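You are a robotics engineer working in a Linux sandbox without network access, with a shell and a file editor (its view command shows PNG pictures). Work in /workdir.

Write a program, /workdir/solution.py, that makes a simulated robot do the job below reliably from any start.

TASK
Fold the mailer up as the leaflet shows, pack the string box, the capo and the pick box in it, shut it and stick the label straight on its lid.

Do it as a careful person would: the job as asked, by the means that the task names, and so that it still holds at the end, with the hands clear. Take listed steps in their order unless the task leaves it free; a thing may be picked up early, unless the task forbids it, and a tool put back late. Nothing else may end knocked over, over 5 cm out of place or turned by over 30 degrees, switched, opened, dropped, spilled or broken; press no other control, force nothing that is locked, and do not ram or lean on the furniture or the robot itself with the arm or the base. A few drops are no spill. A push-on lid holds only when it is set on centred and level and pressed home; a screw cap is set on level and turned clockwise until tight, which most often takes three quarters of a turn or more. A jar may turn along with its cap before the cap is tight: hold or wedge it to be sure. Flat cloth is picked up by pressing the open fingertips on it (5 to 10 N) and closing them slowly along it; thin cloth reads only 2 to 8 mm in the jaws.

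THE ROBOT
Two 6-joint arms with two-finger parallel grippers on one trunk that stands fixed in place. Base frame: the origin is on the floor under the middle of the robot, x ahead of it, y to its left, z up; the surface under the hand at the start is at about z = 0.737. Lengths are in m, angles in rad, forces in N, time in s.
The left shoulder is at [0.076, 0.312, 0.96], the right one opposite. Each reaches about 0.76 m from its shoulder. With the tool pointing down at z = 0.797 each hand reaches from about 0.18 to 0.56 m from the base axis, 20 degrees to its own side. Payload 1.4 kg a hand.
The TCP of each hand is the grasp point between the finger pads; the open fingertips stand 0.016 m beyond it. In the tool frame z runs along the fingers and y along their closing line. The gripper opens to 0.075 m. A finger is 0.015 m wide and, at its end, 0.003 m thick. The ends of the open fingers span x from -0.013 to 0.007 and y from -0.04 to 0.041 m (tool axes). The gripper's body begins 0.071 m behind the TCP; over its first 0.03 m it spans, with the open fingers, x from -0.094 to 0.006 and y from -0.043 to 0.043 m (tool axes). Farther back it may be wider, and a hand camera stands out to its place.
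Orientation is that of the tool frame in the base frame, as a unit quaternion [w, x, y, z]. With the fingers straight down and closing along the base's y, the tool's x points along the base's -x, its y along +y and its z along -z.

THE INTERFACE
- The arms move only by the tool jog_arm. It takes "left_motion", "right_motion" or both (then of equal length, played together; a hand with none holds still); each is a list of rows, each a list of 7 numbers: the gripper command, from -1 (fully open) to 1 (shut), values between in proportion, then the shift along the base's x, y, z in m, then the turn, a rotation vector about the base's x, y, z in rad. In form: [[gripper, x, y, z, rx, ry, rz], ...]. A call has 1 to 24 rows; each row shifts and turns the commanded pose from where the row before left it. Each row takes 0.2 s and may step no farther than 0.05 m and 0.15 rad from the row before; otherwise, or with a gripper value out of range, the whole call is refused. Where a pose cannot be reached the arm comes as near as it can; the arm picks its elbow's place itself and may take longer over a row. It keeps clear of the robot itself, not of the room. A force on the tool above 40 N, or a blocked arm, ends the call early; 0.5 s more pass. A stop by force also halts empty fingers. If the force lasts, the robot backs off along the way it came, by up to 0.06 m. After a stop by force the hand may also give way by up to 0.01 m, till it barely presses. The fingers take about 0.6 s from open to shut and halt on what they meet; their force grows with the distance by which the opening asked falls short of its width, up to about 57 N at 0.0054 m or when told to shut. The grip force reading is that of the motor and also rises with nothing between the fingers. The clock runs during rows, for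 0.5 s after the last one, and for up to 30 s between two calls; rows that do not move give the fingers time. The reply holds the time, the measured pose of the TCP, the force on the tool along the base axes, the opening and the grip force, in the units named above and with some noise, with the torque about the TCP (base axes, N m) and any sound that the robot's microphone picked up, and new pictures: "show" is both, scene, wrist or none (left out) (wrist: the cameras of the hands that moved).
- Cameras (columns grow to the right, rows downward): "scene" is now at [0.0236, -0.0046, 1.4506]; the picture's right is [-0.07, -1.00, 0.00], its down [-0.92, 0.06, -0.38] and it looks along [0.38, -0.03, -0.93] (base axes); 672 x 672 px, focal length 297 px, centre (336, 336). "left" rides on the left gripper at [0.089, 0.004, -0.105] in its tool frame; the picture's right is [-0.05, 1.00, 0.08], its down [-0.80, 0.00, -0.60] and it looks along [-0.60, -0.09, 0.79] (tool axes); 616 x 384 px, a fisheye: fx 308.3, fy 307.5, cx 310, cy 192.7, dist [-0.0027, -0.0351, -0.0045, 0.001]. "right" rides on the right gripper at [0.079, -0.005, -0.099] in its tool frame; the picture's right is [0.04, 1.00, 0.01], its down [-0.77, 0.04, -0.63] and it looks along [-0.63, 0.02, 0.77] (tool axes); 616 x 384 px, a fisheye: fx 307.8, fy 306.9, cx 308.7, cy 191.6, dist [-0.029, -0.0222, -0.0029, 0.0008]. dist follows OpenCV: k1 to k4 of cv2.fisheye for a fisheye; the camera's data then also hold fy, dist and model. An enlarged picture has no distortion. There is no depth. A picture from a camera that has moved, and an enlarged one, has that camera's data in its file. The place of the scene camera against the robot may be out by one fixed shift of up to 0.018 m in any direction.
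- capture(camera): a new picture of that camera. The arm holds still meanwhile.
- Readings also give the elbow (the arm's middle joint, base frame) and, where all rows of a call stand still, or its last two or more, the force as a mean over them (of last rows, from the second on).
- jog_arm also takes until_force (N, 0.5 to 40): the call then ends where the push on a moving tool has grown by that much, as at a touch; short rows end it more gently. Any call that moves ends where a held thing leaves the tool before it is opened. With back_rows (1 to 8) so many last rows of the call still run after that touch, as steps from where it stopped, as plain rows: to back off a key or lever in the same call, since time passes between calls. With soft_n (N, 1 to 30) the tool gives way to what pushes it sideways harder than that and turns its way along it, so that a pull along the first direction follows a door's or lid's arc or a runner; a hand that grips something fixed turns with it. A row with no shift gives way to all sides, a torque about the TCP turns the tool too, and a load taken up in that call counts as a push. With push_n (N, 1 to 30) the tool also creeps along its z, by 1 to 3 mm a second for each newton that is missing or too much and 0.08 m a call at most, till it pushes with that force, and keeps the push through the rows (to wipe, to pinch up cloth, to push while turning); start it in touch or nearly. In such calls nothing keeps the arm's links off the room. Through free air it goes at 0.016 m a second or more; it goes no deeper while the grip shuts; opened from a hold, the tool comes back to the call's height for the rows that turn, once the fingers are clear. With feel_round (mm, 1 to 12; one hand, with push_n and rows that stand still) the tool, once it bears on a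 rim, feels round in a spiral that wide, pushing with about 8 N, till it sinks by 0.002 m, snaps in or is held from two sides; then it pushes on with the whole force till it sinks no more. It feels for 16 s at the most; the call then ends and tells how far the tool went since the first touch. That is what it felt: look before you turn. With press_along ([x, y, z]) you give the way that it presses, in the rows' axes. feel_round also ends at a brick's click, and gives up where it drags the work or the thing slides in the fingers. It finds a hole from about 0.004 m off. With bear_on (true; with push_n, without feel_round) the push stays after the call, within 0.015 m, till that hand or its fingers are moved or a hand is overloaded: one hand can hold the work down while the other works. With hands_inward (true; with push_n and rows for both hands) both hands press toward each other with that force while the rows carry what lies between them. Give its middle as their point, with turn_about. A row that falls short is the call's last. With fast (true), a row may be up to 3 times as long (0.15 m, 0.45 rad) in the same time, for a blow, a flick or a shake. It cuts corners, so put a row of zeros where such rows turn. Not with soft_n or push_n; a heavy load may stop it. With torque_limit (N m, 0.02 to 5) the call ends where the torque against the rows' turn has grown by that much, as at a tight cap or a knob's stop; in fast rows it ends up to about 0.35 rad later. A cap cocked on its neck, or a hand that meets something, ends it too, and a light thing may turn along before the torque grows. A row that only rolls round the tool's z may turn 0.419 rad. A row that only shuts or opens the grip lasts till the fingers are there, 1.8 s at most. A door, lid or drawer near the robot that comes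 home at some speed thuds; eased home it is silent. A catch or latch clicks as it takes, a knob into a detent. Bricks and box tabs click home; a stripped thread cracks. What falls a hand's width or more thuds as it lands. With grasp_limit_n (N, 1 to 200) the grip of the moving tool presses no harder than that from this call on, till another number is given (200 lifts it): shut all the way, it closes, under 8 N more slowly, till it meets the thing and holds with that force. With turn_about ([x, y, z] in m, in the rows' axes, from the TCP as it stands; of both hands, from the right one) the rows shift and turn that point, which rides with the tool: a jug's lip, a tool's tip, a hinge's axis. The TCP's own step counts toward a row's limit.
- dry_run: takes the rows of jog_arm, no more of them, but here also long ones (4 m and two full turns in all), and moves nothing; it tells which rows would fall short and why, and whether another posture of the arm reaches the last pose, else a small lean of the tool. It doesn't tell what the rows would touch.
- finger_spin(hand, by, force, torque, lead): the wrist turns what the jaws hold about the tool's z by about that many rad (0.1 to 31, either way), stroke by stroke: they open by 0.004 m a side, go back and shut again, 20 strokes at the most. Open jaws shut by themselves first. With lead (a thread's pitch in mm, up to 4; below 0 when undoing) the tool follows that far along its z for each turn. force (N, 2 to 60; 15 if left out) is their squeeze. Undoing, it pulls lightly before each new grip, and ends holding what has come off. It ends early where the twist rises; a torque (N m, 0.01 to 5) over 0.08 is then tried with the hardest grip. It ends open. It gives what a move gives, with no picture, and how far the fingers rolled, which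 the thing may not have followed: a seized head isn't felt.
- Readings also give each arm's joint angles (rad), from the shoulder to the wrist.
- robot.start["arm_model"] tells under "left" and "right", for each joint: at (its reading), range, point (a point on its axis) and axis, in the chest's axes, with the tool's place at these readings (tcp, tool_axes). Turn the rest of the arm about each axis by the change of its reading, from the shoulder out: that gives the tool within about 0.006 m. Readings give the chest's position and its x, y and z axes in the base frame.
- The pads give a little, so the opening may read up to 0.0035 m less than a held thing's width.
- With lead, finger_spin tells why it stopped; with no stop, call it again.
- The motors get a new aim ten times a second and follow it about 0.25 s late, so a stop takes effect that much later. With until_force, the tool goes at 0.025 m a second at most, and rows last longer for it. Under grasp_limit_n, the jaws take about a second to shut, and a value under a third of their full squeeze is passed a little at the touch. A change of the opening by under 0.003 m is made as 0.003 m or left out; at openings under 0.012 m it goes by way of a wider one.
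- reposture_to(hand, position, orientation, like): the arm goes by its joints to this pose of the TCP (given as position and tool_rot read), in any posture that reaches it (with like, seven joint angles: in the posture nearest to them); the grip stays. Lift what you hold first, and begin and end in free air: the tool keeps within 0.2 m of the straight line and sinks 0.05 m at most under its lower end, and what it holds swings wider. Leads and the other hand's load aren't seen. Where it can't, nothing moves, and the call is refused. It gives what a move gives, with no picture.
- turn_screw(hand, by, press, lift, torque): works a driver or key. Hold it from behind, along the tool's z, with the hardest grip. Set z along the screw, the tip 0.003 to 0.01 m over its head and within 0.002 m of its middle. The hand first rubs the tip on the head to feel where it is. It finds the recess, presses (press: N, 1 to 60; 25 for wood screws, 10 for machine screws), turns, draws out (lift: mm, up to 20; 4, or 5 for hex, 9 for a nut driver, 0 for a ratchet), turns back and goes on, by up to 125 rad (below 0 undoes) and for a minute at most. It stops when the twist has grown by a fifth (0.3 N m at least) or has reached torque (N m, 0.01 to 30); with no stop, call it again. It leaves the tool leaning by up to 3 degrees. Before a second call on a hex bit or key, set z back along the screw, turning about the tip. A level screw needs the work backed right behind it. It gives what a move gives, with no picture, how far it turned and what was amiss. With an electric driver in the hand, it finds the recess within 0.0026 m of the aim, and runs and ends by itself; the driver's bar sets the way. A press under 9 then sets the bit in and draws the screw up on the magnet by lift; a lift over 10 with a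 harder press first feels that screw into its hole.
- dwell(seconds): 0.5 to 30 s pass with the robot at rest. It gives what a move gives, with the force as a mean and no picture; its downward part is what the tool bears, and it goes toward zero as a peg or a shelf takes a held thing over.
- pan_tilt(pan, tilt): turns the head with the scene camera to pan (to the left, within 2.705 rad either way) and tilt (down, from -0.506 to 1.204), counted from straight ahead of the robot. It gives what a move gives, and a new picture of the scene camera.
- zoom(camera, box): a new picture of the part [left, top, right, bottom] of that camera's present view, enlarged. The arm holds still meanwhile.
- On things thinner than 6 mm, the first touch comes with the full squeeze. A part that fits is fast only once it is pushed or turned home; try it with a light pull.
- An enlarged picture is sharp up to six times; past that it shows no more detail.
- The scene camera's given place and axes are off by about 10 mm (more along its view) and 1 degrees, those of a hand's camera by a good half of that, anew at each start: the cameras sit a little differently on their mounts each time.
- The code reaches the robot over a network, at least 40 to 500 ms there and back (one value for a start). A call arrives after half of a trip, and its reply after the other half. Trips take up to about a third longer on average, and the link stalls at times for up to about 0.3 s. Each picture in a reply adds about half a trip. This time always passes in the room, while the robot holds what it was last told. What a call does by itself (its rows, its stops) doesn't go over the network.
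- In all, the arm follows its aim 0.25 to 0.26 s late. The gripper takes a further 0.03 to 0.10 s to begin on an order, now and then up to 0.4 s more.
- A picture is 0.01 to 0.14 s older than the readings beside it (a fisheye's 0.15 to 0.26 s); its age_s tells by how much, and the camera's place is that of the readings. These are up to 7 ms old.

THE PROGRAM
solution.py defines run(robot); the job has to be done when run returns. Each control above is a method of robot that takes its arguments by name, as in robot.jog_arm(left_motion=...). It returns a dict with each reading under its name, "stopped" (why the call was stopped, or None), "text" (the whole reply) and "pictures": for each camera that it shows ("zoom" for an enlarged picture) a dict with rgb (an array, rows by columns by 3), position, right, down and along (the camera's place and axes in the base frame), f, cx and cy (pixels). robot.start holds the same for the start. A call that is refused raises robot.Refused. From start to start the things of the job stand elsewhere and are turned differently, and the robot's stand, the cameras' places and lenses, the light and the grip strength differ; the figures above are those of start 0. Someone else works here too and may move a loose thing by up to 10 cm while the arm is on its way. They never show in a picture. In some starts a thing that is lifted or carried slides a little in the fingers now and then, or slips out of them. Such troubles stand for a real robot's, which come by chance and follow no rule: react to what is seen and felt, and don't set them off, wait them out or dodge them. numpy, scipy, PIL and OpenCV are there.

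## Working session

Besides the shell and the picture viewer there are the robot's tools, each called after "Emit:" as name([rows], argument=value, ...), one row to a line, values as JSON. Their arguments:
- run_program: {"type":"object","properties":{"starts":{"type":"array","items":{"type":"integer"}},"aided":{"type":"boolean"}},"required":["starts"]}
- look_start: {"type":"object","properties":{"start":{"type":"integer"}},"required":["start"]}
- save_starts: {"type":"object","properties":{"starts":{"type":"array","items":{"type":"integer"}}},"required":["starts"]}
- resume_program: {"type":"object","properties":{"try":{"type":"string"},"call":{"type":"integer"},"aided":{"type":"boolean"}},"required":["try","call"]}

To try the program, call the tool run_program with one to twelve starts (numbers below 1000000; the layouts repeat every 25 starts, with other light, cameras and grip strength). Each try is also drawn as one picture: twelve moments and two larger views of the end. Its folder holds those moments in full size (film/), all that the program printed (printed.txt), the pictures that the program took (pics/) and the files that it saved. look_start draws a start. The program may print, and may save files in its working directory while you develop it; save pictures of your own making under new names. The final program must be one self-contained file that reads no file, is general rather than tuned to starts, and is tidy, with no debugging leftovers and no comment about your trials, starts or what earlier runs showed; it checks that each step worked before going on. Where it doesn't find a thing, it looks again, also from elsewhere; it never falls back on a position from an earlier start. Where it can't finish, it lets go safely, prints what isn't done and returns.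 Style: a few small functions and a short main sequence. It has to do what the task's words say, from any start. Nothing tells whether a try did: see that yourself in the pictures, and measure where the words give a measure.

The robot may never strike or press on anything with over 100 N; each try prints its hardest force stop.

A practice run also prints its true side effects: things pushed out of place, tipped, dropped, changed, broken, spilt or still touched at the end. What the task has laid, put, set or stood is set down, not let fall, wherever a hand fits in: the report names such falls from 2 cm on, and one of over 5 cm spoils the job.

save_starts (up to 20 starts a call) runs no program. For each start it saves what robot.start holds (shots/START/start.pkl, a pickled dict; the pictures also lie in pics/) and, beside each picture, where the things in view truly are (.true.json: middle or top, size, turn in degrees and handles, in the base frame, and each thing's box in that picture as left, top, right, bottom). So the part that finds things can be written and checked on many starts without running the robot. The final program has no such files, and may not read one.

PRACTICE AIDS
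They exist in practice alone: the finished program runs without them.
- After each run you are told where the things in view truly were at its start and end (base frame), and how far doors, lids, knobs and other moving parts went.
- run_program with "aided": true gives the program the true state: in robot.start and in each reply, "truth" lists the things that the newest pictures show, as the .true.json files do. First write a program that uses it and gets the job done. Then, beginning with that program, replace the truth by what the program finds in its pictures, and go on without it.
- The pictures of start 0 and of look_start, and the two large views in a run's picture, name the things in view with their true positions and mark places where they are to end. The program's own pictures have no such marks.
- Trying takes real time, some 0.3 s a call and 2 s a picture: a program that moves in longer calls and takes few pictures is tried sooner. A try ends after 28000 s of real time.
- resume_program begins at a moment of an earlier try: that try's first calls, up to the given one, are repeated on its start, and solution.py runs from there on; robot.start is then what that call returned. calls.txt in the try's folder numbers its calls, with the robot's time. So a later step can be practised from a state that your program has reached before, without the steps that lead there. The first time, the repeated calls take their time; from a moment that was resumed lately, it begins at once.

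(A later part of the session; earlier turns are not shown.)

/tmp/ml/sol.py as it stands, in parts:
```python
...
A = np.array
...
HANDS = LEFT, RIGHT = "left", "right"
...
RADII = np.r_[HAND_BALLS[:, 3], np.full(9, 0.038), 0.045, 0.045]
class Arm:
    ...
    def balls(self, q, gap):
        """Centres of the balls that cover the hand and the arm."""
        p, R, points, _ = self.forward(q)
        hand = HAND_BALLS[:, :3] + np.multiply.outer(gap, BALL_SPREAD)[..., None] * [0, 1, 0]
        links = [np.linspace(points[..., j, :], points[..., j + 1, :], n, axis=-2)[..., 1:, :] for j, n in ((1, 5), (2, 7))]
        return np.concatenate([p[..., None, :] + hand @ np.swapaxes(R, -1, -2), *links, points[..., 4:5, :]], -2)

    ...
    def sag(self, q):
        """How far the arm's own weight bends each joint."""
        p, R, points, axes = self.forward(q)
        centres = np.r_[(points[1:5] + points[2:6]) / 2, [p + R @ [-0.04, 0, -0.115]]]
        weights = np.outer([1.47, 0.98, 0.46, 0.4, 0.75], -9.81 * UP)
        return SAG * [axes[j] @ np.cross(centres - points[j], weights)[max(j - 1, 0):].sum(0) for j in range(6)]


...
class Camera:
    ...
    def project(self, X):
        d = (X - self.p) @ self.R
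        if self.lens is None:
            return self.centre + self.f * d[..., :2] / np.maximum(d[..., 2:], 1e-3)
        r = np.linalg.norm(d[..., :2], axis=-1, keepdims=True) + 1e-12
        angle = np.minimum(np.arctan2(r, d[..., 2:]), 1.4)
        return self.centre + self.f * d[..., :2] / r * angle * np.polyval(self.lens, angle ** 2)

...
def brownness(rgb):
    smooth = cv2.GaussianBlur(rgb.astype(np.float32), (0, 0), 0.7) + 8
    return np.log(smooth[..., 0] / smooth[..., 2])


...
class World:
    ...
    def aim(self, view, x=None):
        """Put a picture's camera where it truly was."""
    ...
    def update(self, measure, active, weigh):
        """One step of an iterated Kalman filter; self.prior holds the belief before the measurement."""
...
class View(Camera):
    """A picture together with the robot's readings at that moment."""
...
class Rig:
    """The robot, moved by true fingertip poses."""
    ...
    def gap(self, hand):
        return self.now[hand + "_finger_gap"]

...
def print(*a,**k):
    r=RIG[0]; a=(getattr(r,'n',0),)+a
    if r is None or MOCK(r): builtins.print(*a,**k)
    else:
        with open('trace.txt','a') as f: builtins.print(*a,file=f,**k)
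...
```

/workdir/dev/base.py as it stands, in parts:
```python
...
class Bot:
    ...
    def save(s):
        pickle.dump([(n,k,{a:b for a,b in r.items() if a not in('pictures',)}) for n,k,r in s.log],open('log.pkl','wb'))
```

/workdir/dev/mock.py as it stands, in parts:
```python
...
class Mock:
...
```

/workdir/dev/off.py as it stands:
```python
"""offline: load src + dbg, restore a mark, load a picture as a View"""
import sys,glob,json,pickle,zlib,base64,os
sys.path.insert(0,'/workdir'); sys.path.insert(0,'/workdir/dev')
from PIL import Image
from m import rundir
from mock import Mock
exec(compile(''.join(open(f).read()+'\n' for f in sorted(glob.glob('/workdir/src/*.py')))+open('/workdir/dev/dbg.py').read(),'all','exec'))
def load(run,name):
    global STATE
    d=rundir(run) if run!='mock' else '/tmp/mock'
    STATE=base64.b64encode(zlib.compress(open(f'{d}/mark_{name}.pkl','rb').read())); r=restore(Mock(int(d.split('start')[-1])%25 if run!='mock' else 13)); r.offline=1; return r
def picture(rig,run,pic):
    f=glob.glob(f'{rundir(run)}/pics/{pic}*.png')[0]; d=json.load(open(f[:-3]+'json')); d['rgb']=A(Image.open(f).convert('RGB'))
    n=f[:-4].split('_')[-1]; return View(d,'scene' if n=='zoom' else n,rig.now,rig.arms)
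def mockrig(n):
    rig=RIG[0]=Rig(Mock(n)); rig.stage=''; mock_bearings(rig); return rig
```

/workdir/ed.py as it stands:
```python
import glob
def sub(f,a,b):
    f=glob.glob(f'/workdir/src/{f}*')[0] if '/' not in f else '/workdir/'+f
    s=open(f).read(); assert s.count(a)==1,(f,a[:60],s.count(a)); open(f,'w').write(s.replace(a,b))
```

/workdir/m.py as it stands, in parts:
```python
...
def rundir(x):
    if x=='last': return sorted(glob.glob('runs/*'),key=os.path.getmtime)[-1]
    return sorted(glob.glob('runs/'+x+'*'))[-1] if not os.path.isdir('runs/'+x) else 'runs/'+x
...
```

```bash
cd /workdir; sed -i "s/ see \\\\| best /it is not seen\\\\| why \\\\| see \\\\| best /" tr; ./tr 101_start0 200 | grep -v 'done F[0-5]/[0-5] ([^)]*) $' ; echo; ./tr 101_start12 200 | grep -v 'done F[0-5]/[0-5] ([^)]*) $'
```

```text
201 done F13/11 (0.430 -0.040 -82) err [ 1 -3 5] 
205 look (0.427 -0.037 -86) 
205 plan 0 5s l[-134 82 25] t10@-127 c@-89 | r[20 48 21] t15@-18 c@43
226 peak (0.427 -0.037 -86) back=52 bearL=55
230 done F5/16 (0.427 -0.037 -86) back=21 bearL=9
235 look (0.427 -0.037 -86) 
235 - raising the back wall 1 t=381
235 plan 1 1s l[-160 193 56] t64@-161 c@-75 | r[ 0 -15 21] t30@-124 c@-158
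246 peak (0.424 -0.035 -85) err [-2 2 1] back=101 lid=5 tuck=-2 wingL=9
247 done F5/17 (0.424 -0.035 -85) err [-3 2 1] back=51 wingL=1
251 look (0.427 -0.037 -86) 
251 - raising the back wall 2 t=413
251 plan 0 1s l[-106 207 125] t80@-166 c@-76 | r[186 0 21] t0@-180 c@-94
262 peak (0.427 -0.037 -86) back=143 bearR=-16 front=82 lid=21 wingL=-1
264 done F9/26 (0.427 -0.037 -86) bearR=-3 lid=10
268 look (0.427 -0.037 -86) back=143~88 bearL=9~-5
268 - folding the left front ear in 0 t=453
270 no room
272 done F2/2 (0.426 -0.037 -86) bearL=-3
275 LOOK FAILED
275 look (0.426 -0.037 -86) bearL=-3~9
275 - folding the left front ear in 0 t=473
284 done F14/13 (0.410 -0.040 -98) err [-3 1 1] 
289 LOOK FAILED
289 look (0.410 -0.040 -98) err [-2 1 1] 
289 plan 1 14s l[-156 -130 41] t45@-180 c@-115 | r[125 0 21] t15@-4 c@-153
296 LOOK FAILED
296 look (0.412 -0.041 -99) 
296 - folding the left front ear in 0 t=525
296 plan 2 5s l[-161 -116 43] t45@180 c@-131 | r[125 0 21] t15@9 c@-171
305 ! ['the left forearm leant on something, up to 11 N']
306 ! ['the left forearm leant on something, up to 10 N']
306 peak (0.412 -0.041 -99) err [-9 6 4] TILT 5 bearR=-5 fearL=118 outerR=5
307 ! ['the left forearm leant on something, up to 10 N']
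307 done F3/21 (0.412 -0.041 -99) err [-10 5 4] bearR=-3 fearL=66 front=80 outerR=-0
312 LOOK FAILED
312 look (0.412 -0.041 -99) err [-10 5 4] fearL=65~90
312 - folding the left front ear in 1 t=561
315 no room
320 LOOK FAILED
320 look (0.422 -0.046 -103) 
320 - folding the left front ear in 1 t=586
328 done F15/17 (0.410 -0.040 -74) err [-8 -9 -1] 
333 LOOK FAILED
333 look (0.410 -0.040 -74) err [-8 -9 -2] 
333 plan 1 15s l[-178 -44 56] t41@174 c@-129 | r[125 0 21] t15@13 c@-167
340 LOOK FAILED
340 look (0.418 -0.031 -72) 
340 - folding the left front ear in 1 t=637
340 plan 1 5s l[-179 -45 56] t41@174 c@-130 | r[125 0 21] t15@12 c@-168
349 ! ['the left forearm leant on something, up to 7 N']
350 peak (0.416 -0.032 -72) err [-3 -1 1] fearL=172 front=78
351 done F1/16 (0.416 -0.032 -72) err [-3 -1 1] fearL=101
356 LOOK FAILED
356 look (0.416 -0.032 -72) err [-3 -1 1] fearL=100~90
356 - folding the left back ear in 0 t=673
358 no room
363 LOOK FAILED
363 look (0.419 -0.031 -73) 
363 - folding the left back ear in 0 t=696
375 done F17/13 (0.410 -0.040 -98) err [-3 7 0] 
380 LOOK FAILED
380 look (0.410 -0.040 -98) err [-5 4 0] 
380 plan 0 12s l[-154 69 79] t25@-180 c@-19 | r[125 0 21] t15@13 c@-167
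387 LOOK FAILED
387 look (0.415 -0.044 -98) 
387 - folding the left back ear in 0 t=748
399 done F15/11 (0.370 -0.100 -90) err [ 9 12 1] 
405 LOOK FAILED
405 look (0.370 -0.100 -90) err [ 9 11 0] 
405 plan 10 11s l[-170 79 62] t45@158 c@158 | r[125 0 21] t15@-22 c@-141
414 LOOK FAILED
414 look (0.361 -0.111 -90) 
414 - folding the left back ear in 0 t=807
424 done F11/9 (0.410 -0.040 -98) err [-18 -18 3] lid=7
430 LOOK FAILED
430 look (0.410 -0.040 -98) err [-18 -18 3] 
430 plan 4 12s l[-152 73 85] t25@-180 c@-0 | r[125 0 21] t30@-30 c@-120
437 LOOK FAILED
437 look (0.428 -0.022 -101) 
437 - folding the left back ear in 0 t=861
437 plan 1 5s l[-155 68 78] t25@180 c@-21 | r[125 0 21] t15@11 c@-169
450 peak (0.428 -0.022 -101) err [-2 1 1] back=68
451 done F8/18 (0.428 -0.022 -101) 
457 LOOK FAILED
457 look (0.428 -0.022 -101) back=68~143 bearL=-3~90
457 - folding the left back ear in 1 t=898
470 done F11/15 (0.410 -0.040 -74) err [ 1 12 -4] 
474 look (0.409 -0.053 -70) 
474 plan 0 4s l[-145 115 41] t25@-180 c@-52 | r[40 0 21] t30@-49 c@-83
480 look (0.409 -0.054 -70) 
480 - folding the left back ear in 1 t=943
480 plan 0 1s l[-147 111 44] t25@180 c@-53 | r[40 0 21] t30@-50 c@-84
491 peak (0.409 -0.053 -70) bearL=169
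492 done F2/17 (0.409 -0.053 -70) bearL=99
496 look (0.412 -0.052 -70) 
496 - folding the right front ear in 0 t=974
506 done F13/11 (0.430 -0.040 -90) err [ 0 -1 -4] back=70
510 look (0.430 -0.040 -86) 
510 plan 0 4s r[ 160 -118 42] t45@-22 c@-19 | l[-125 0 21] t15@-140 c@-50
519 ! stopped in row 6 (right hand): the force on the tool passed its limit at 40 N (the reading []
519 folding the right front ear in: an arm was stopped on its way
520 done F20/2 (0.430 -0.038 -86) err [0 2 1] 
524 look (0.430 -0.040 -86) 
524 - folding the right front ear in 1 t=1023
524 plan 0 0s r[ 146 -107 52] t25@-0 c@-3 | l[-125 0 21] t15@-153 c@-34
534 peak (0.431 -0.038 -87) err [1 2 0] fearR=172 front=83
535 done F19/2 (0.431 -0.038 -87) err [1 2 0] fearR=100
539 look (0.430 -0.040 -86) fearR=100~-1
539 - folding the right back ear in 0 t=1054
539 plan 0 4s r[150 104 47] t25@-0 c@-93 | l[-40 0 21] t15@-93 c@-62
549 peak (0.430 -0.039 -86) bearR=169 front=80 wingR=118
550 done F19/3 (0.430 -0.039 -86) back=74 bearR=95 wingR=66
554 look (0.430 -0.040 -86) bearR=95~108 wingR=66~0
554 - folding the left side wall 0 t=1087
554 plan 1 0s l[-195 -8 25] t6@180 c@-90 | r[40 0 21] t30@-34 c@-34
571 peak (0.430 -0.039 -86) bearL=102 fearL=102 innerL=12 topL=157
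575 peak (0.430 -0.039 -86) bearL=98 fearL=100 innerL=-5 outerL=64 topL=42
576 done F8/23 (0.430 -0.039 -86) innerL=-0 outerL=33 topL=70
580 look (0.431 -0.039 -86) outerL=33~45 topL=70~173
580 - folding the left side wall 1 t=1143
580 plan 0 0s l[-128 -12 74] t13@-112 c@-89 | r[125 0 21] t15@-34 c@-153
614 done F7/20 (0.431 -0.037 -86) err [10 4 -6] TILT 15 bearL=77 fearL=89 innerL=-4 outerL=60 outerR=14 topL=46
619 LOOK FAILED
619 look (0.431 -0.037 -86) err [ -29 -250 -21] TILT 7 bearL=79~98 fearL=89~100 innerL=-1~96 innerR=2~0 outerL=39~90 outerR=3~0 topL=68~84 topR=3
619 - folding the left side wall 2 t=1205
619 no plan 
619 no room
619 folding the left side wall: the arms have no room for a move
621 done F1/4 (0.460 0.213 -65) TILT 7 
624 LOOK FAILED
624 look (0.460 0.213 -65) TILT 7 
624 - folding the left side wall 3 t=1223
624 no plan 
624 no room
624 folding the left side wall: the arms have no room for a move
626 done F2/1 (0.460 0.213 -65) TILT 7 
629 LOOK FAILED
629 look (0.460 0.213 -65) TILT 7 
629 - folding the left side wall 4 t=1241
629 no plan 
629 no room
629 folding the left side wall: the arms have no room for a move
631 done F2/2 (0.460 0.213 -65) TILT 7 
634 LOOK FAILED
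634 look (0.460 0.213 -65) TILT 7 
634 - folding the left side wall 5 t=1260
634 no plan 
634 no room
634 folding the left side wall: the arms have no room for a move
636 done F2/2 (0.460 0.213 -65) TILT 7 
639 LOOK FAILED
639 look (0.460 0.213 -65) TILT 7 
639 - folding the left side wall 6 t=1278
639 no plan 
639 no room
639 folding the left side wall: the arms have no room for a move
641 done F1/1 (0.460 0.213 -65) TILT 7 
644 LOOK FAILED
644 look (0.460 0.213 -65) TILT 7 
644 ERROR FAILED folding the left side wall: Trouble('folding the left side wall does not work') [('fold_side', 1644), ('persist', 1339)]
644 END FAILED folding the left side wall: Trouble('folding the left side wall does not work') t=1296 real 1833 cpu 260

201 done F16/14 (0.390 0.020 -74) err [-3 5 -1] 
205 look (0.393 0.016 -71) 
205 plan 0 7s l[-134 82 25] t6@-180 c@-90 | r[20 48 21] t15@-101 c@-132
224 peak (0.394 0.016 -71) back=53 bearL=56
228 done F6/15 (0.394 0.016 -71) back=21 bearL=9
232 look (0.393 0.016 -71) 
232 - raising the back wall 1 t=369
232 plan 0 1s l[-160 191 61] t64@-174 c@-85 | r[ 0 -15 21] t30@-109 c@-172
243 peak (0.393 0.016 -71) back=102 front=81 lid=8 wingL=5
244 done F2/19 (0.393 0.016 -71) back=52 wingL=1
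248 look (0.393 0.016 -71) bearL=9~1 lid=8~-0
248 - raising the back wall 2 t=400
248 plan 0 1s l[-106 209 123] t55@171 c@-96 | r[186 -25 21] t43@-79 c@-79
252 done F1/2 (0.394 0.016 -71) lid=1
254 look (0.393 0.016 -71) 
254 - raising the back wall 2 t=413
254 plan 0 0s l[-106 209 123] t55@171 c@-96 | r[186 -25 21] t43@-79 c@-79
265 peak (0.397 0.019 -70) back=142 front=78 lid=24 wingL=-1
266 done F11/24 (0.397 0.019 -70) lid=11
270 look (0.395 0.018 -70) err [-2 0 0] back=142~89 bearL=9~-2 lid=11~1
270 - folding the left front ear in 0 t=449
272 no room
274 done F1/2 (0.397 0.018 -70) bearL=-3
277 LOOK FAILED
277 look (0.397 0.018 -70) bearL=-3~9
277 - folding the left front ear in 0 t=470
285 ! ['the left wrist leant on something, up to 8 N']
286 ! ['the left wrist leant on something, up to 8 N']
289 done F16/24 (0.390 -0.020 -98) err [-20 -16 -9] back=64 wingL=-5
290 ! ['the left wrist leant on something, up to 5 N']
294 LOOK FAILED
294 look (0.390 -0.020 -98) err [-37 -20 -4] back=71~142
294 plan 1 14s l[-160 -118 39] t45@-180 c@-130 | r[125 0 21] t30@-20 c@-54
298 done F2/3 (0.427 0.000 -94) back=77
300 look (0.425 -0.000 -94) err [-2 0 0] 
300 - folding the left front ear in 0 t=525
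300 plan 4 2s l[-138 -137 46] t25@-180 c@4 | r[60 0 21] t30@-56 c@-119
309 ! ['the left forearm leant on something, up to 7 N']
310 ! ['the left forearm leant on something, up to 7 N']
310 peak (0.427 0.001 -94) err [-2 0 0] back=79 fearL=139 front=81
311 ! ['the left forearm leant on something, up to 6 N']
311 done F2/19 (0.427 0.001 -94) err [-2 0 0] back=77 fearL=78 front=78 wingL=2
315 look (0.428 0.002 -94) err [-2 0 0] wingL=2~-5
315 - folding the left front ear in 1 t=554
315 plan 4 4s l[-152 -36 64] t35@-167 c@2 | r[60 0 21] t30@-56 c@-119
324 ! ['the left forearm leant on something, up to 9 N']
325 ! ['the left forearm leant on something, up to 6 N']
325 peak (0.431 0.003 -94) fearL=141
326 ! ['the left forearm leant on something, up to 6 N']
326 done F1/22 (0.431 0.003 -94) back=75 fearL=83 front=76
330 look (0.430 0.003 -94) err [-2 0 1] 
330 - folding the left back ear in 0 t=584
330 plan 0 6s l[-159 120 35] t45@180 c@-173 | r[60 0 21] t30@-55 c@-118
340 peak (0.433 0.005 -94) err [ 2 1 -1] back=73 bearL=172 wingL=65
341 done F2/18 (0.433 0.005 -94) err [ 2 1 -1] bearL=96
345 look (0.430 0.005 -92) wingL=65~2
345 - folding the right front ear in 0 t=620
345 plan 0 0s r[ 142 -111 50] t25@0 c@3 | l[-125 0 21] t15@-117 c@-56
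349 done F2/2 (0.431 0.005 -93) lid=8
351 look (0.430 0.005 -92) fearR=-11~114
351 - folding the right front ear in 0 t=635
351 plan 0 0s r[ 142 -111 50] t25@0 c@3 | l[-125 0 21] t15@-147 c@-57
361 peak (0.429 0.006 -92) err [-2 1 1] fearR=168 front=82
362 done F17/1 (0.429 0.006 -92) err [-2 1 1] fearR=95
366 look (0.430 0.005 -92) 
366 - folding the right back ear in 0 t=664
378 done F13/15 (0.410 0.080 -82) err [ 10 -20 -1] back=68 front=79
382 look (0.400 0.099 -80) err [-2 -1 1] back=66~68
382 plan 0 4s r[150 106 49] t25@0 c@-144 | l[-125 0 21] t15@-117 c@-56
388 look (0.400 0.099 -80) err [-2 -1 1] 
388 - folding the right back ear in 0 t=706
388 plan 0 1s r[147 114 39] t25@-0 c@-157 | l[-125 0 21] t15@-99 c@-38
398 peak (0.403 0.100 -81) back=75 bearR=169
399 done F21/3 (0.403 0.100 -81) bearR=95
404 look (0.400 0.099 -80) err [-2 0 1] 
404 - folding the left side wall 0 t=733
404 plan 3 0s l[-195 -8 25] t6@180 c@-90 | r[40 0 21] t30@-39 c@-39
408 done F11/1 (0.402 0.099 -81) 
410 look (0.400 0.099 -80) err [-2 0 1] 
410 - folding the left side wall 0 t=748
410 plan 3 2s l[-195 -8 25] t6@180 c@-90 | r[40 0 21] t30@-39 c@-39
426 peak (0.401 0.099 -81) bearL=101 fearL=101 innerL=9 topL=158
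430 peak (0.401 0.099 -81) back=69 bearL=95 fearL=83 innerL=-5 outerL=65 topL=41
431 done F9/22 (0.401 0.099 -81) innerL=-1 outerL=34 topL=66
435 look (0.401 0.099 -80) outerL=34~13 topL=66~95
435 - folding the left side wall 1 t=807
448 done F18/16 (0.430 0.040 -90) err [-9 14 1] 
452 look (0.437 0.026 -91) err [-2 0 0] back=71
452 plan 0 3s l[-127 -32 75] t28@-99 c@-87 | r[40 0 21] t30@-39 c@-73
469 ! stopped in row 15 (left hand): the force on the tool passed its limit at 54 N (the reading []
469 folding the left side wall: an arm was stopped on its way
470 done F5/25 (0.439 0.030 -91) err [ 1 29 -3] front=77 outerL=54 topL=34
474 look (0.436 0.001 -87) err [-2 0 1] 
474 - folding the left side wall 2 t=869
474 plan 0 0s l[-152 -8 88] t36@-116 c@-79 | r[40 0 21] t15@-92 c@-123
478 done F2/6 (0.438 0.001 -88) err [ 2 1 -1] innerL=1 lid=9 topL=44
480 look (0.435 0.000 -87) outerL=55~39 topL=44~68
480 - folding the left side wall 2 t=886
480 plan 0 0s l[-152 -8 88] t30@-125 c@-82 | r[40 0 21] t30@-33 c@-33
492 peak (0.434 -0.001 -87) fearL=91 outerL=-0 topL=155
496 peak (0.434 -0.001 -87) back=68 fearL=86 innerL=-4 outerL=79 topL=23
497 done F12/24 (0.434 -0.001 -87) fearL=83 innerL=-0 outerL=35 topL=51
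501 look (0.434 0.000 -87) 
501 - folding the left side wall 3 t=934
501 plan 1 0s l[-126 -32 76] t28@-99 c@-87 | r[40 0 21] t30@-33 c@-67
535 done F25/27 (0.434 0.004 -87) err [ 9 1 -13] TILT 5 back=73 fearL=87 front=82 innerL=29 outerL=79 outerR=4 topL=-7
540 LOOK FAILED
540 look (0.434 0.004 -87) err [ -19 -228 -28] TILT 3 fearL=83 innerL=50~96 lid=-2~9 outerL=44~90 outerR=7~0 topL=3~84 wingL=62~65
540 - folding the left side wall 4 t=996
542 no room
544 done F5/10 (0.453 0.232 -59) TILT 3 outerR=2
547 LOOK FAILED
547 look (0.453 0.232 -59) TILT 3 
547 - folding the left side wall 4 t=1022
550 no room
550 folding the left side wall: the right hand cannot reach [0.525, 0.15, 0.757]
550 done F1/3 (0.453 0.232 -59) TILT 3 
555 look (0.455 0.230 -61) err [ 2 -2 -2] TILT 3 
555 - folding the left side wall 5 t=1050
558 no room
558 folding the left side wall: the right hand cannot reach [0.525, 0.15, 0.757]
558 done F1/2 (0.453 0.232 -59) TILT 3 
563 look (0.455 0.230 -61) err [ 2 -2 -2] TILT 3 back=69 topL=3~16
563 - folding the left side wall 6 t=1078
566 no room
566 folding the left side wall: the right hand cannot reach [0.525, 0.149, 0.76]
566 done F1/3 (0.453 0.232 -59) TILT 3 
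569 ! ['left hand out of reach, approached as far as the arm can: row 18 (row 18: joint 4 at its end (1 is a']
571 no plan travel
573 ERROR FAILED folding the left side wall: Trouble('the arms do not get clear') [('fold_side', 1644), ('persist', 1335), ('let_go', 1193)]
573 END FAILED folding the left side wall: Trouble('the arms do not get clear') t=1110 real 1580 cpu 169
```

```bash
cd /workdir; cat >> dev/off.py <<'E'
def records(run):
    out=[]
    with open(rundir(run)+'/data.pkl','rb') as f:
        while True:
            try: out.append(dict(pickle.load(f),run=run))
            except EOFError: return out
def stage(rig,r):
    rig.now.update(r['now']); rig.world.x,rig.world.P=r['x'].copy(),r['P'].copy(); rig.n=r['n']; return rig.world.aim(picture(rig,r['run'],'%03d_'%r['n']))
def sheet(ims,cols,w):
    ims=[cv2.resize(i,(w,i.shape[0]*w//i.shape[1]),interpolation=cv2.INTER_AREA) for i in ims]; h=max(i.shape[0] for i in ims)
    M=np.zeros((h*-(-len(ims)//cols),w*cols,3),np.uint8)
    for k,i in enumerate(ims): M[k//cols*h:k//cols*h+i.shape[0],k%cols*w:k%cols*w+w]=i if i.ndim==3 else i[...,None]
    Image.fromarray(M).save('/tmp/a.png')
E
cat > /tmp/t.py <<'E'
exec(open('/workdir/dev/off.py').read())
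ims=[]
def draw(rig,v):
    im=(255*(v.rgb/255)**.6).astype(np.uint8); w=rig.world
    for h in HANDS:
        q=v.q[h]+w.x[w.OFFSET[h]]+rig.arms[h].sag(v.q[h]); c=rig.arms[h].balls(q,A(v.gap[h]))+w.x[w.STAND[h]][:3]
        for p,r in zip(c,RADII):
            uv=v.project(p); cv2.circle(im,tuple(int(a) for a in uv),int(r*v.f[0]/((p-v.p)@v.R[:,2])),(0,255,0),1)
    return im
for run,ns in (('101_start16',(363,)),('101_start12',(302,332)),('101_start0',(541,))):
    rig=load(run,0)
    for r in records(run):
        if r['n'] in ns: ims.append(draw(rig,stage(rig,r)))
for n in (3,22):
    rig=Rig(Mock(n)); v=View(rig.now['pictures']['scene'],'scene',rig.now,rig.arms); ims.append(cv2.resize(draw(rig,v)[150:450,250:550],(672,672)))
sheet(ims,3,560)
E
python3 /tmp/t.py
```

```text
Traceback (most recent call last):
  File "/tmp/t.py", line 13, in <module>
    if r['n'] in ns: ims.append(draw(rig,stage(rig,r)))
                                         ~~~~~^^^^^^^
  File "<string>", line 24, in stage
  File "<string>", line 13, in picture
IndexError: list index out of range
```

View /tmp/a.png

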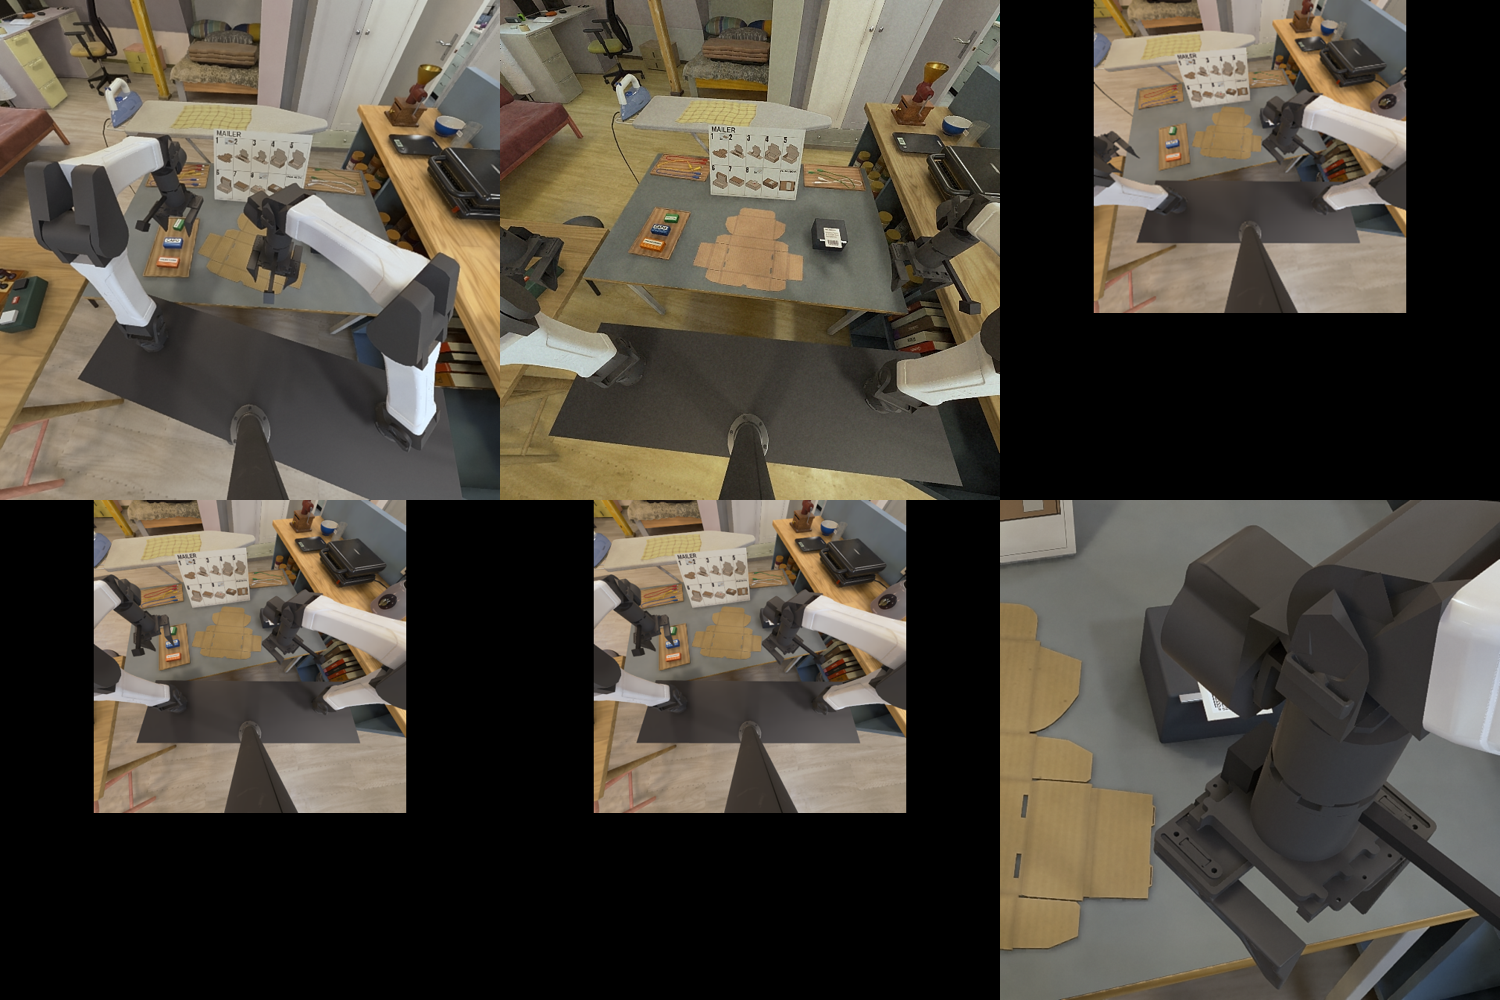

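```bash
cd /workdir; for r in 16 12 3; do ls runs/101_start$r/pics | grep png | sed 's/.png//; s/_zoom//; s/_left/l/; s/_right/r/' | tr '\n' ' '; echo; ls runs/101_start$r | grep -c ov_; du -sh runs/101_start$r; done; df -h /workdir | tail -1
```

```text
000l 000r 000_scene 002_scene 004 006 009 010 011 012 013 017l 021l 025l 028l 032l 035l 039l 043l 048r 052r 056r 061r 065r 069r 073r 077r 080 081 082 083 084 085 086 087 090 101 103 115 118 123l 144 146 152l 189 191 197l 229 232 246 248 253l 262 264 270l 280 282 287 288 290 302 303 306 310 311 313 325 327 338 341 345 349 355l 363 366 379 381 393 395 401l 409 411 417r 424 427 435r 442 444 450r 458 460 464 467 477 479 483 485 492r 499 501 507l 526 528 533 535 540l 554 556 563l 605 606 608 614l 650 652 657 659 666r 692 694 701r 719 720 721 725l 735 741 742 743 745 746 748 749 752l 756 757 760l 771 777 778 781l 785 786 789l 798 804 805 808l 813 814 817l 826 832 833 836l 840 841 844l 855 861 862 865l 869 870 873l 883 889 890 893l 898 899 902l 912 919 920 922 923 926l 930 931 935 936 940 941 945 946 950 951 956 957 
135
121M	runs/101_start16
000l 000r 000_scene 002_scene 004 006 009 011 013 014 015 019l 023l 028l 032l 037l 041l 044l 049l 054r 058r 063r 067r 071r 075r 078r 082r 085 087 089 090 091 092 093 094 098 114 116 131 134 139l 161 164 170l 207 210 220 223 237 239 244l 266 268 275l 284 286 290 292 299l 308 310 315 316 318 333 334 336 341 343 349l 357 359 365l 373 375 381l 389 391 395 397 404r 411 413 428 430 434 436 443r 450 451 453 457 460 465l 484 486 501 504 510l 524 526 530 533 540l 552 554 561l 592 593 595 599 600 602 608 609 611 616 617 619 
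103
78M	runs/101_start12
000l 000r 000_scene 002_scene 004 006 009 011 013 014 015 019l 023l 028l 032l 036l 040l 043l 047l 051r 055r 060r 064r 068r 072r 075r 079r 082 084 086 088 090 091 092 093 096 101l 122 125 130l 165 167 182 184 191l 212 215 221l 230 232 239l 250 253 257 259 265l 276 278 284l 295 298 304l 315 317 323l 334 336 344l 355 
53
41M	runs/101_start3
/dev/vda        252G  3.7G   78G   5% /
```

```bash
cd /workdir; sed -n '1,24p' runs/101_start16/calls.txt | tr '\n' '|'; tail -2 runs/101_start16/calls.txt; awk '{print $4}' runs/101_start16/calls.txt | sort | uniq -c; cat runs/101_start16/pics/363_zoom.json | head -c 700
```

```text
1 2.5 s jog_arm|2 3.8 s pan_tilt|3 7.0 s jog_arm|4 7.1 s zoom|5 8.1 s jog_arm|6 8.2 s zoom|7 11.0 s jog_arm|8 11.1 s zoom|9 11.4 s zoom|10 11.8 s zoom|11 12.2 s zoom|12 12.4 s zoom|13 16.9 s jog_arm|14 18.0 s dwell|15 18.1 s capture|16 22.1 s jog_arm|17 23.2 s dwell|18 23.3 s capture|19 26.9 s jog_arm|20 28.0 s dwell|21 28.1 s capture|22 31.7 s jog_arm|23 32.8 s dwell|24 32.9 s capture|891 1650.7 s zoom
892 1651.0 s zoom
     47 capture
     48 dwell
    657 jog_arm
      1 pan_tilt
    139 zoom
{"position": [0.0271, 0.0, 1.4528], "right": [0.0007, -1.0, 0.0], "down": [-0.9128, -0.0006, -0.4085], "along": [0.4085, 0.0003, -0.9128], "f": 968.9, "cx": 378.6, "cy": 481.0, "age_s": 0.05}
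```

```bash
cd /workdir; python3 - <<'E'
from ed import sub
sub('dev/off.py',"""picture(rig,r['run'],'%03d_'%r['n']))""","""picture(rig,r['run'],picname(r['run'],r['n'])))
def picname(run,n):
    d=rundir(run); calls=[int(l.split()[0]) for l in open(d+'/calls.txt') if l.split()[3] in('zoom','capture','pan_tilt')]
    pics=sorted((os.path.basename(f)[:-4] for f in glob.glob(d+'/pics/*.png') if '/000_' not in f),key=lambda s:int(s.split('_')[0]))
    return pics[calls.index(n)]""")
E
python3 /tmp/t.py
```

```text
(no output)
```

View /tmp/a.png

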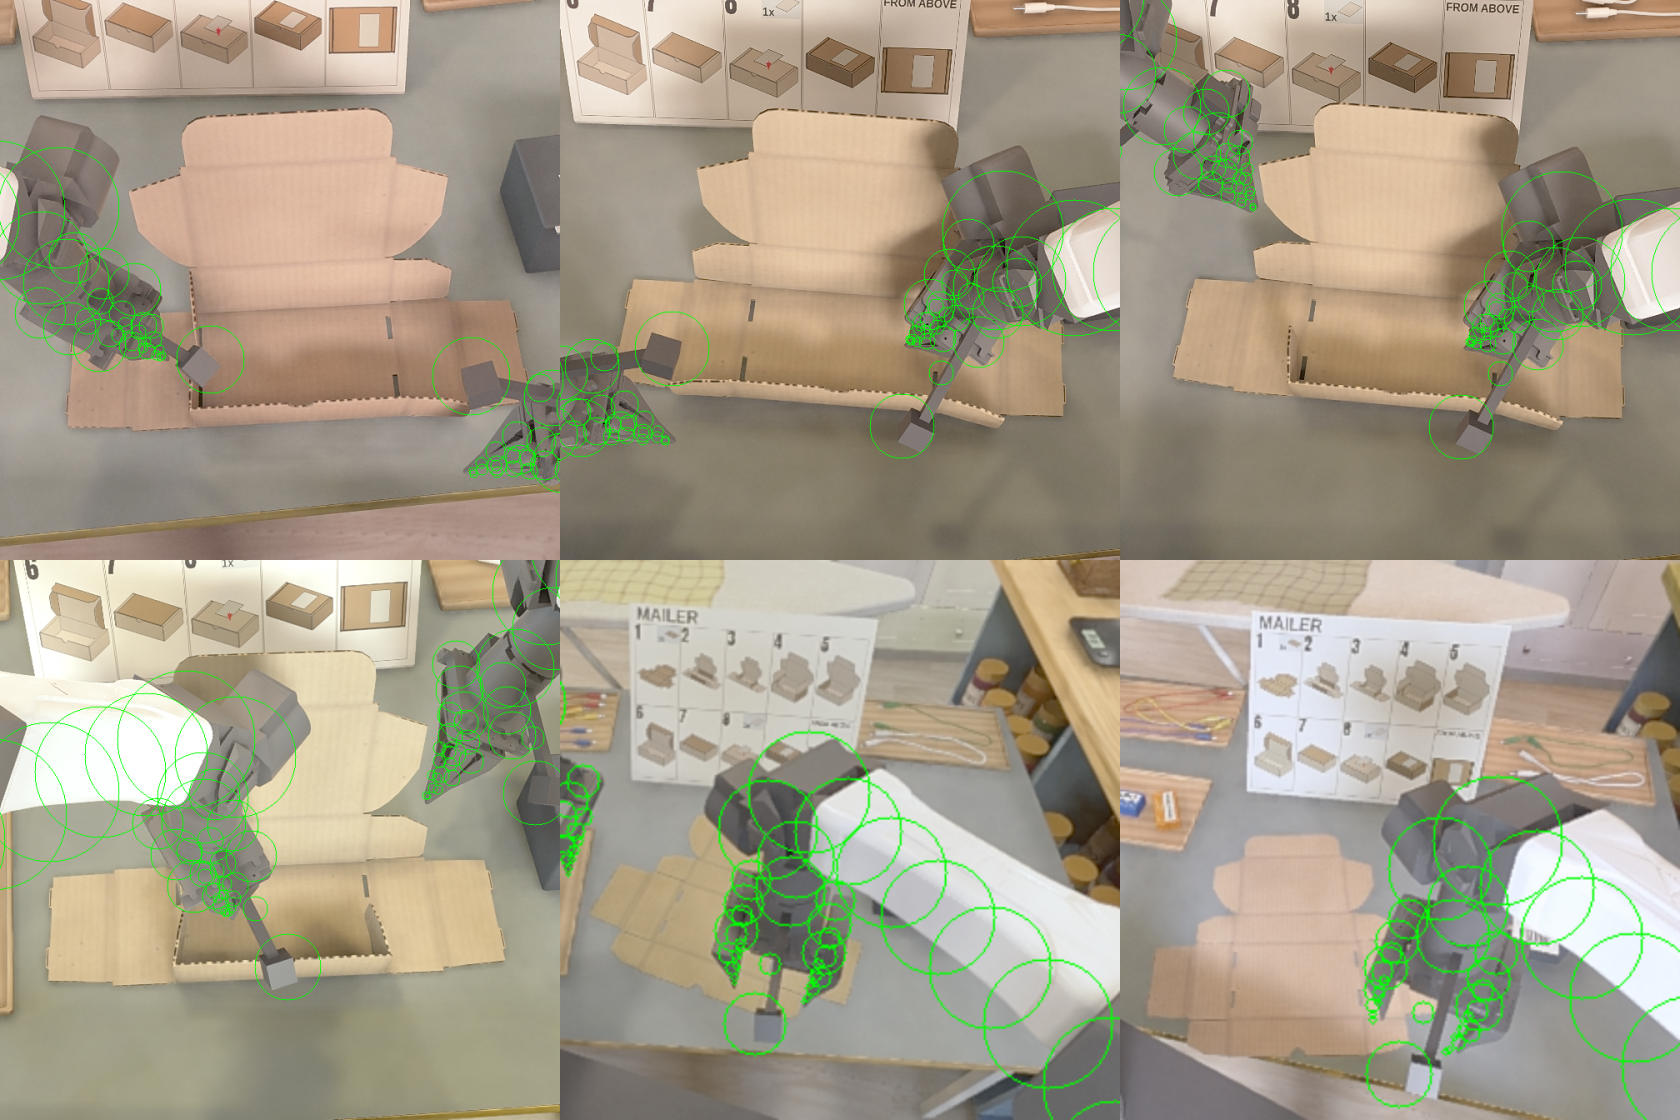

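```bash
cd /workdir; python3 - <<'E'
from ed import sub
sub('c_','''        self.at = self.UPRIGHT
''','''        self.at = self.UPRIGHT
        self.points[4, 0] -= 0.026      # to the middle of that joint's motor
''')
E
cat > /tmp/t.py <<'E'
exec(open('/workdir/dev/off.py').read())
ims=[]
for run,ns in (('101_start16',(473,593,686)),('101_start12',(435,))):
    rig=load(run,0)
    for r in records(run):
        if r['n'] in ns:
            v=stage(rig,r); L=np.log(cv2.GaussianBlur(v.rgb.astype(np.float32).mean(2),(0,0),.8)+8)
            e=cv2.GaussianBlur(np.hypot(*np.gradient(L)),(0,0),1.5); b=cv2.GaussianBlur(brownness(v.rgb),(0,0),1)
            lap=cv2.GaussianBlur(np.abs(L-cv2.GaussianBlur(L,(0,0),2)),(0,0),1.5)
            print(np.percentile(e,[10,50,75,90,97])*1000,np.percentile(lap,[10,50,75,90,97])*1000,np.percentile(b,[10,25,50,75,90])*100)
            c=np.s_[90:570,60:620]
            ims+=[v.rgb[c],np.clip(128+100*np.log(lap/(3*np.median(lap))),0,255).astype(np.uint8)[c],np.clip(b*300,0,255).astype(np.uint8)[c]]
sheet(ims,3,520)
E
python3 /tmp/t.py
```

```text
473 [ 3.9  7.1 14.  45.3 98.5] [ 2.7  4.9  9.1 41.9 86.4] [13.8 15.4 32.4 52.  62.5]
593 [ 3.7  6.9 14.3 44.1 98.7] [ 2.6  4.7  9.3 41.2 83.9] [13.8 15.2 21.5 51.7 62.9]
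686 [  4.    7.6  17.3  55.7 116.5] [ 2.7  5.2 13.2 53.3 98.7] [13.9 15.3 21.  48.  56.7]
435 [  3.5   6.6  14.3  52.8 123.8] [  2.5   4.7   8.9  50.7 111.6] [19.9 24.  34.8 55.1 73. ]
```

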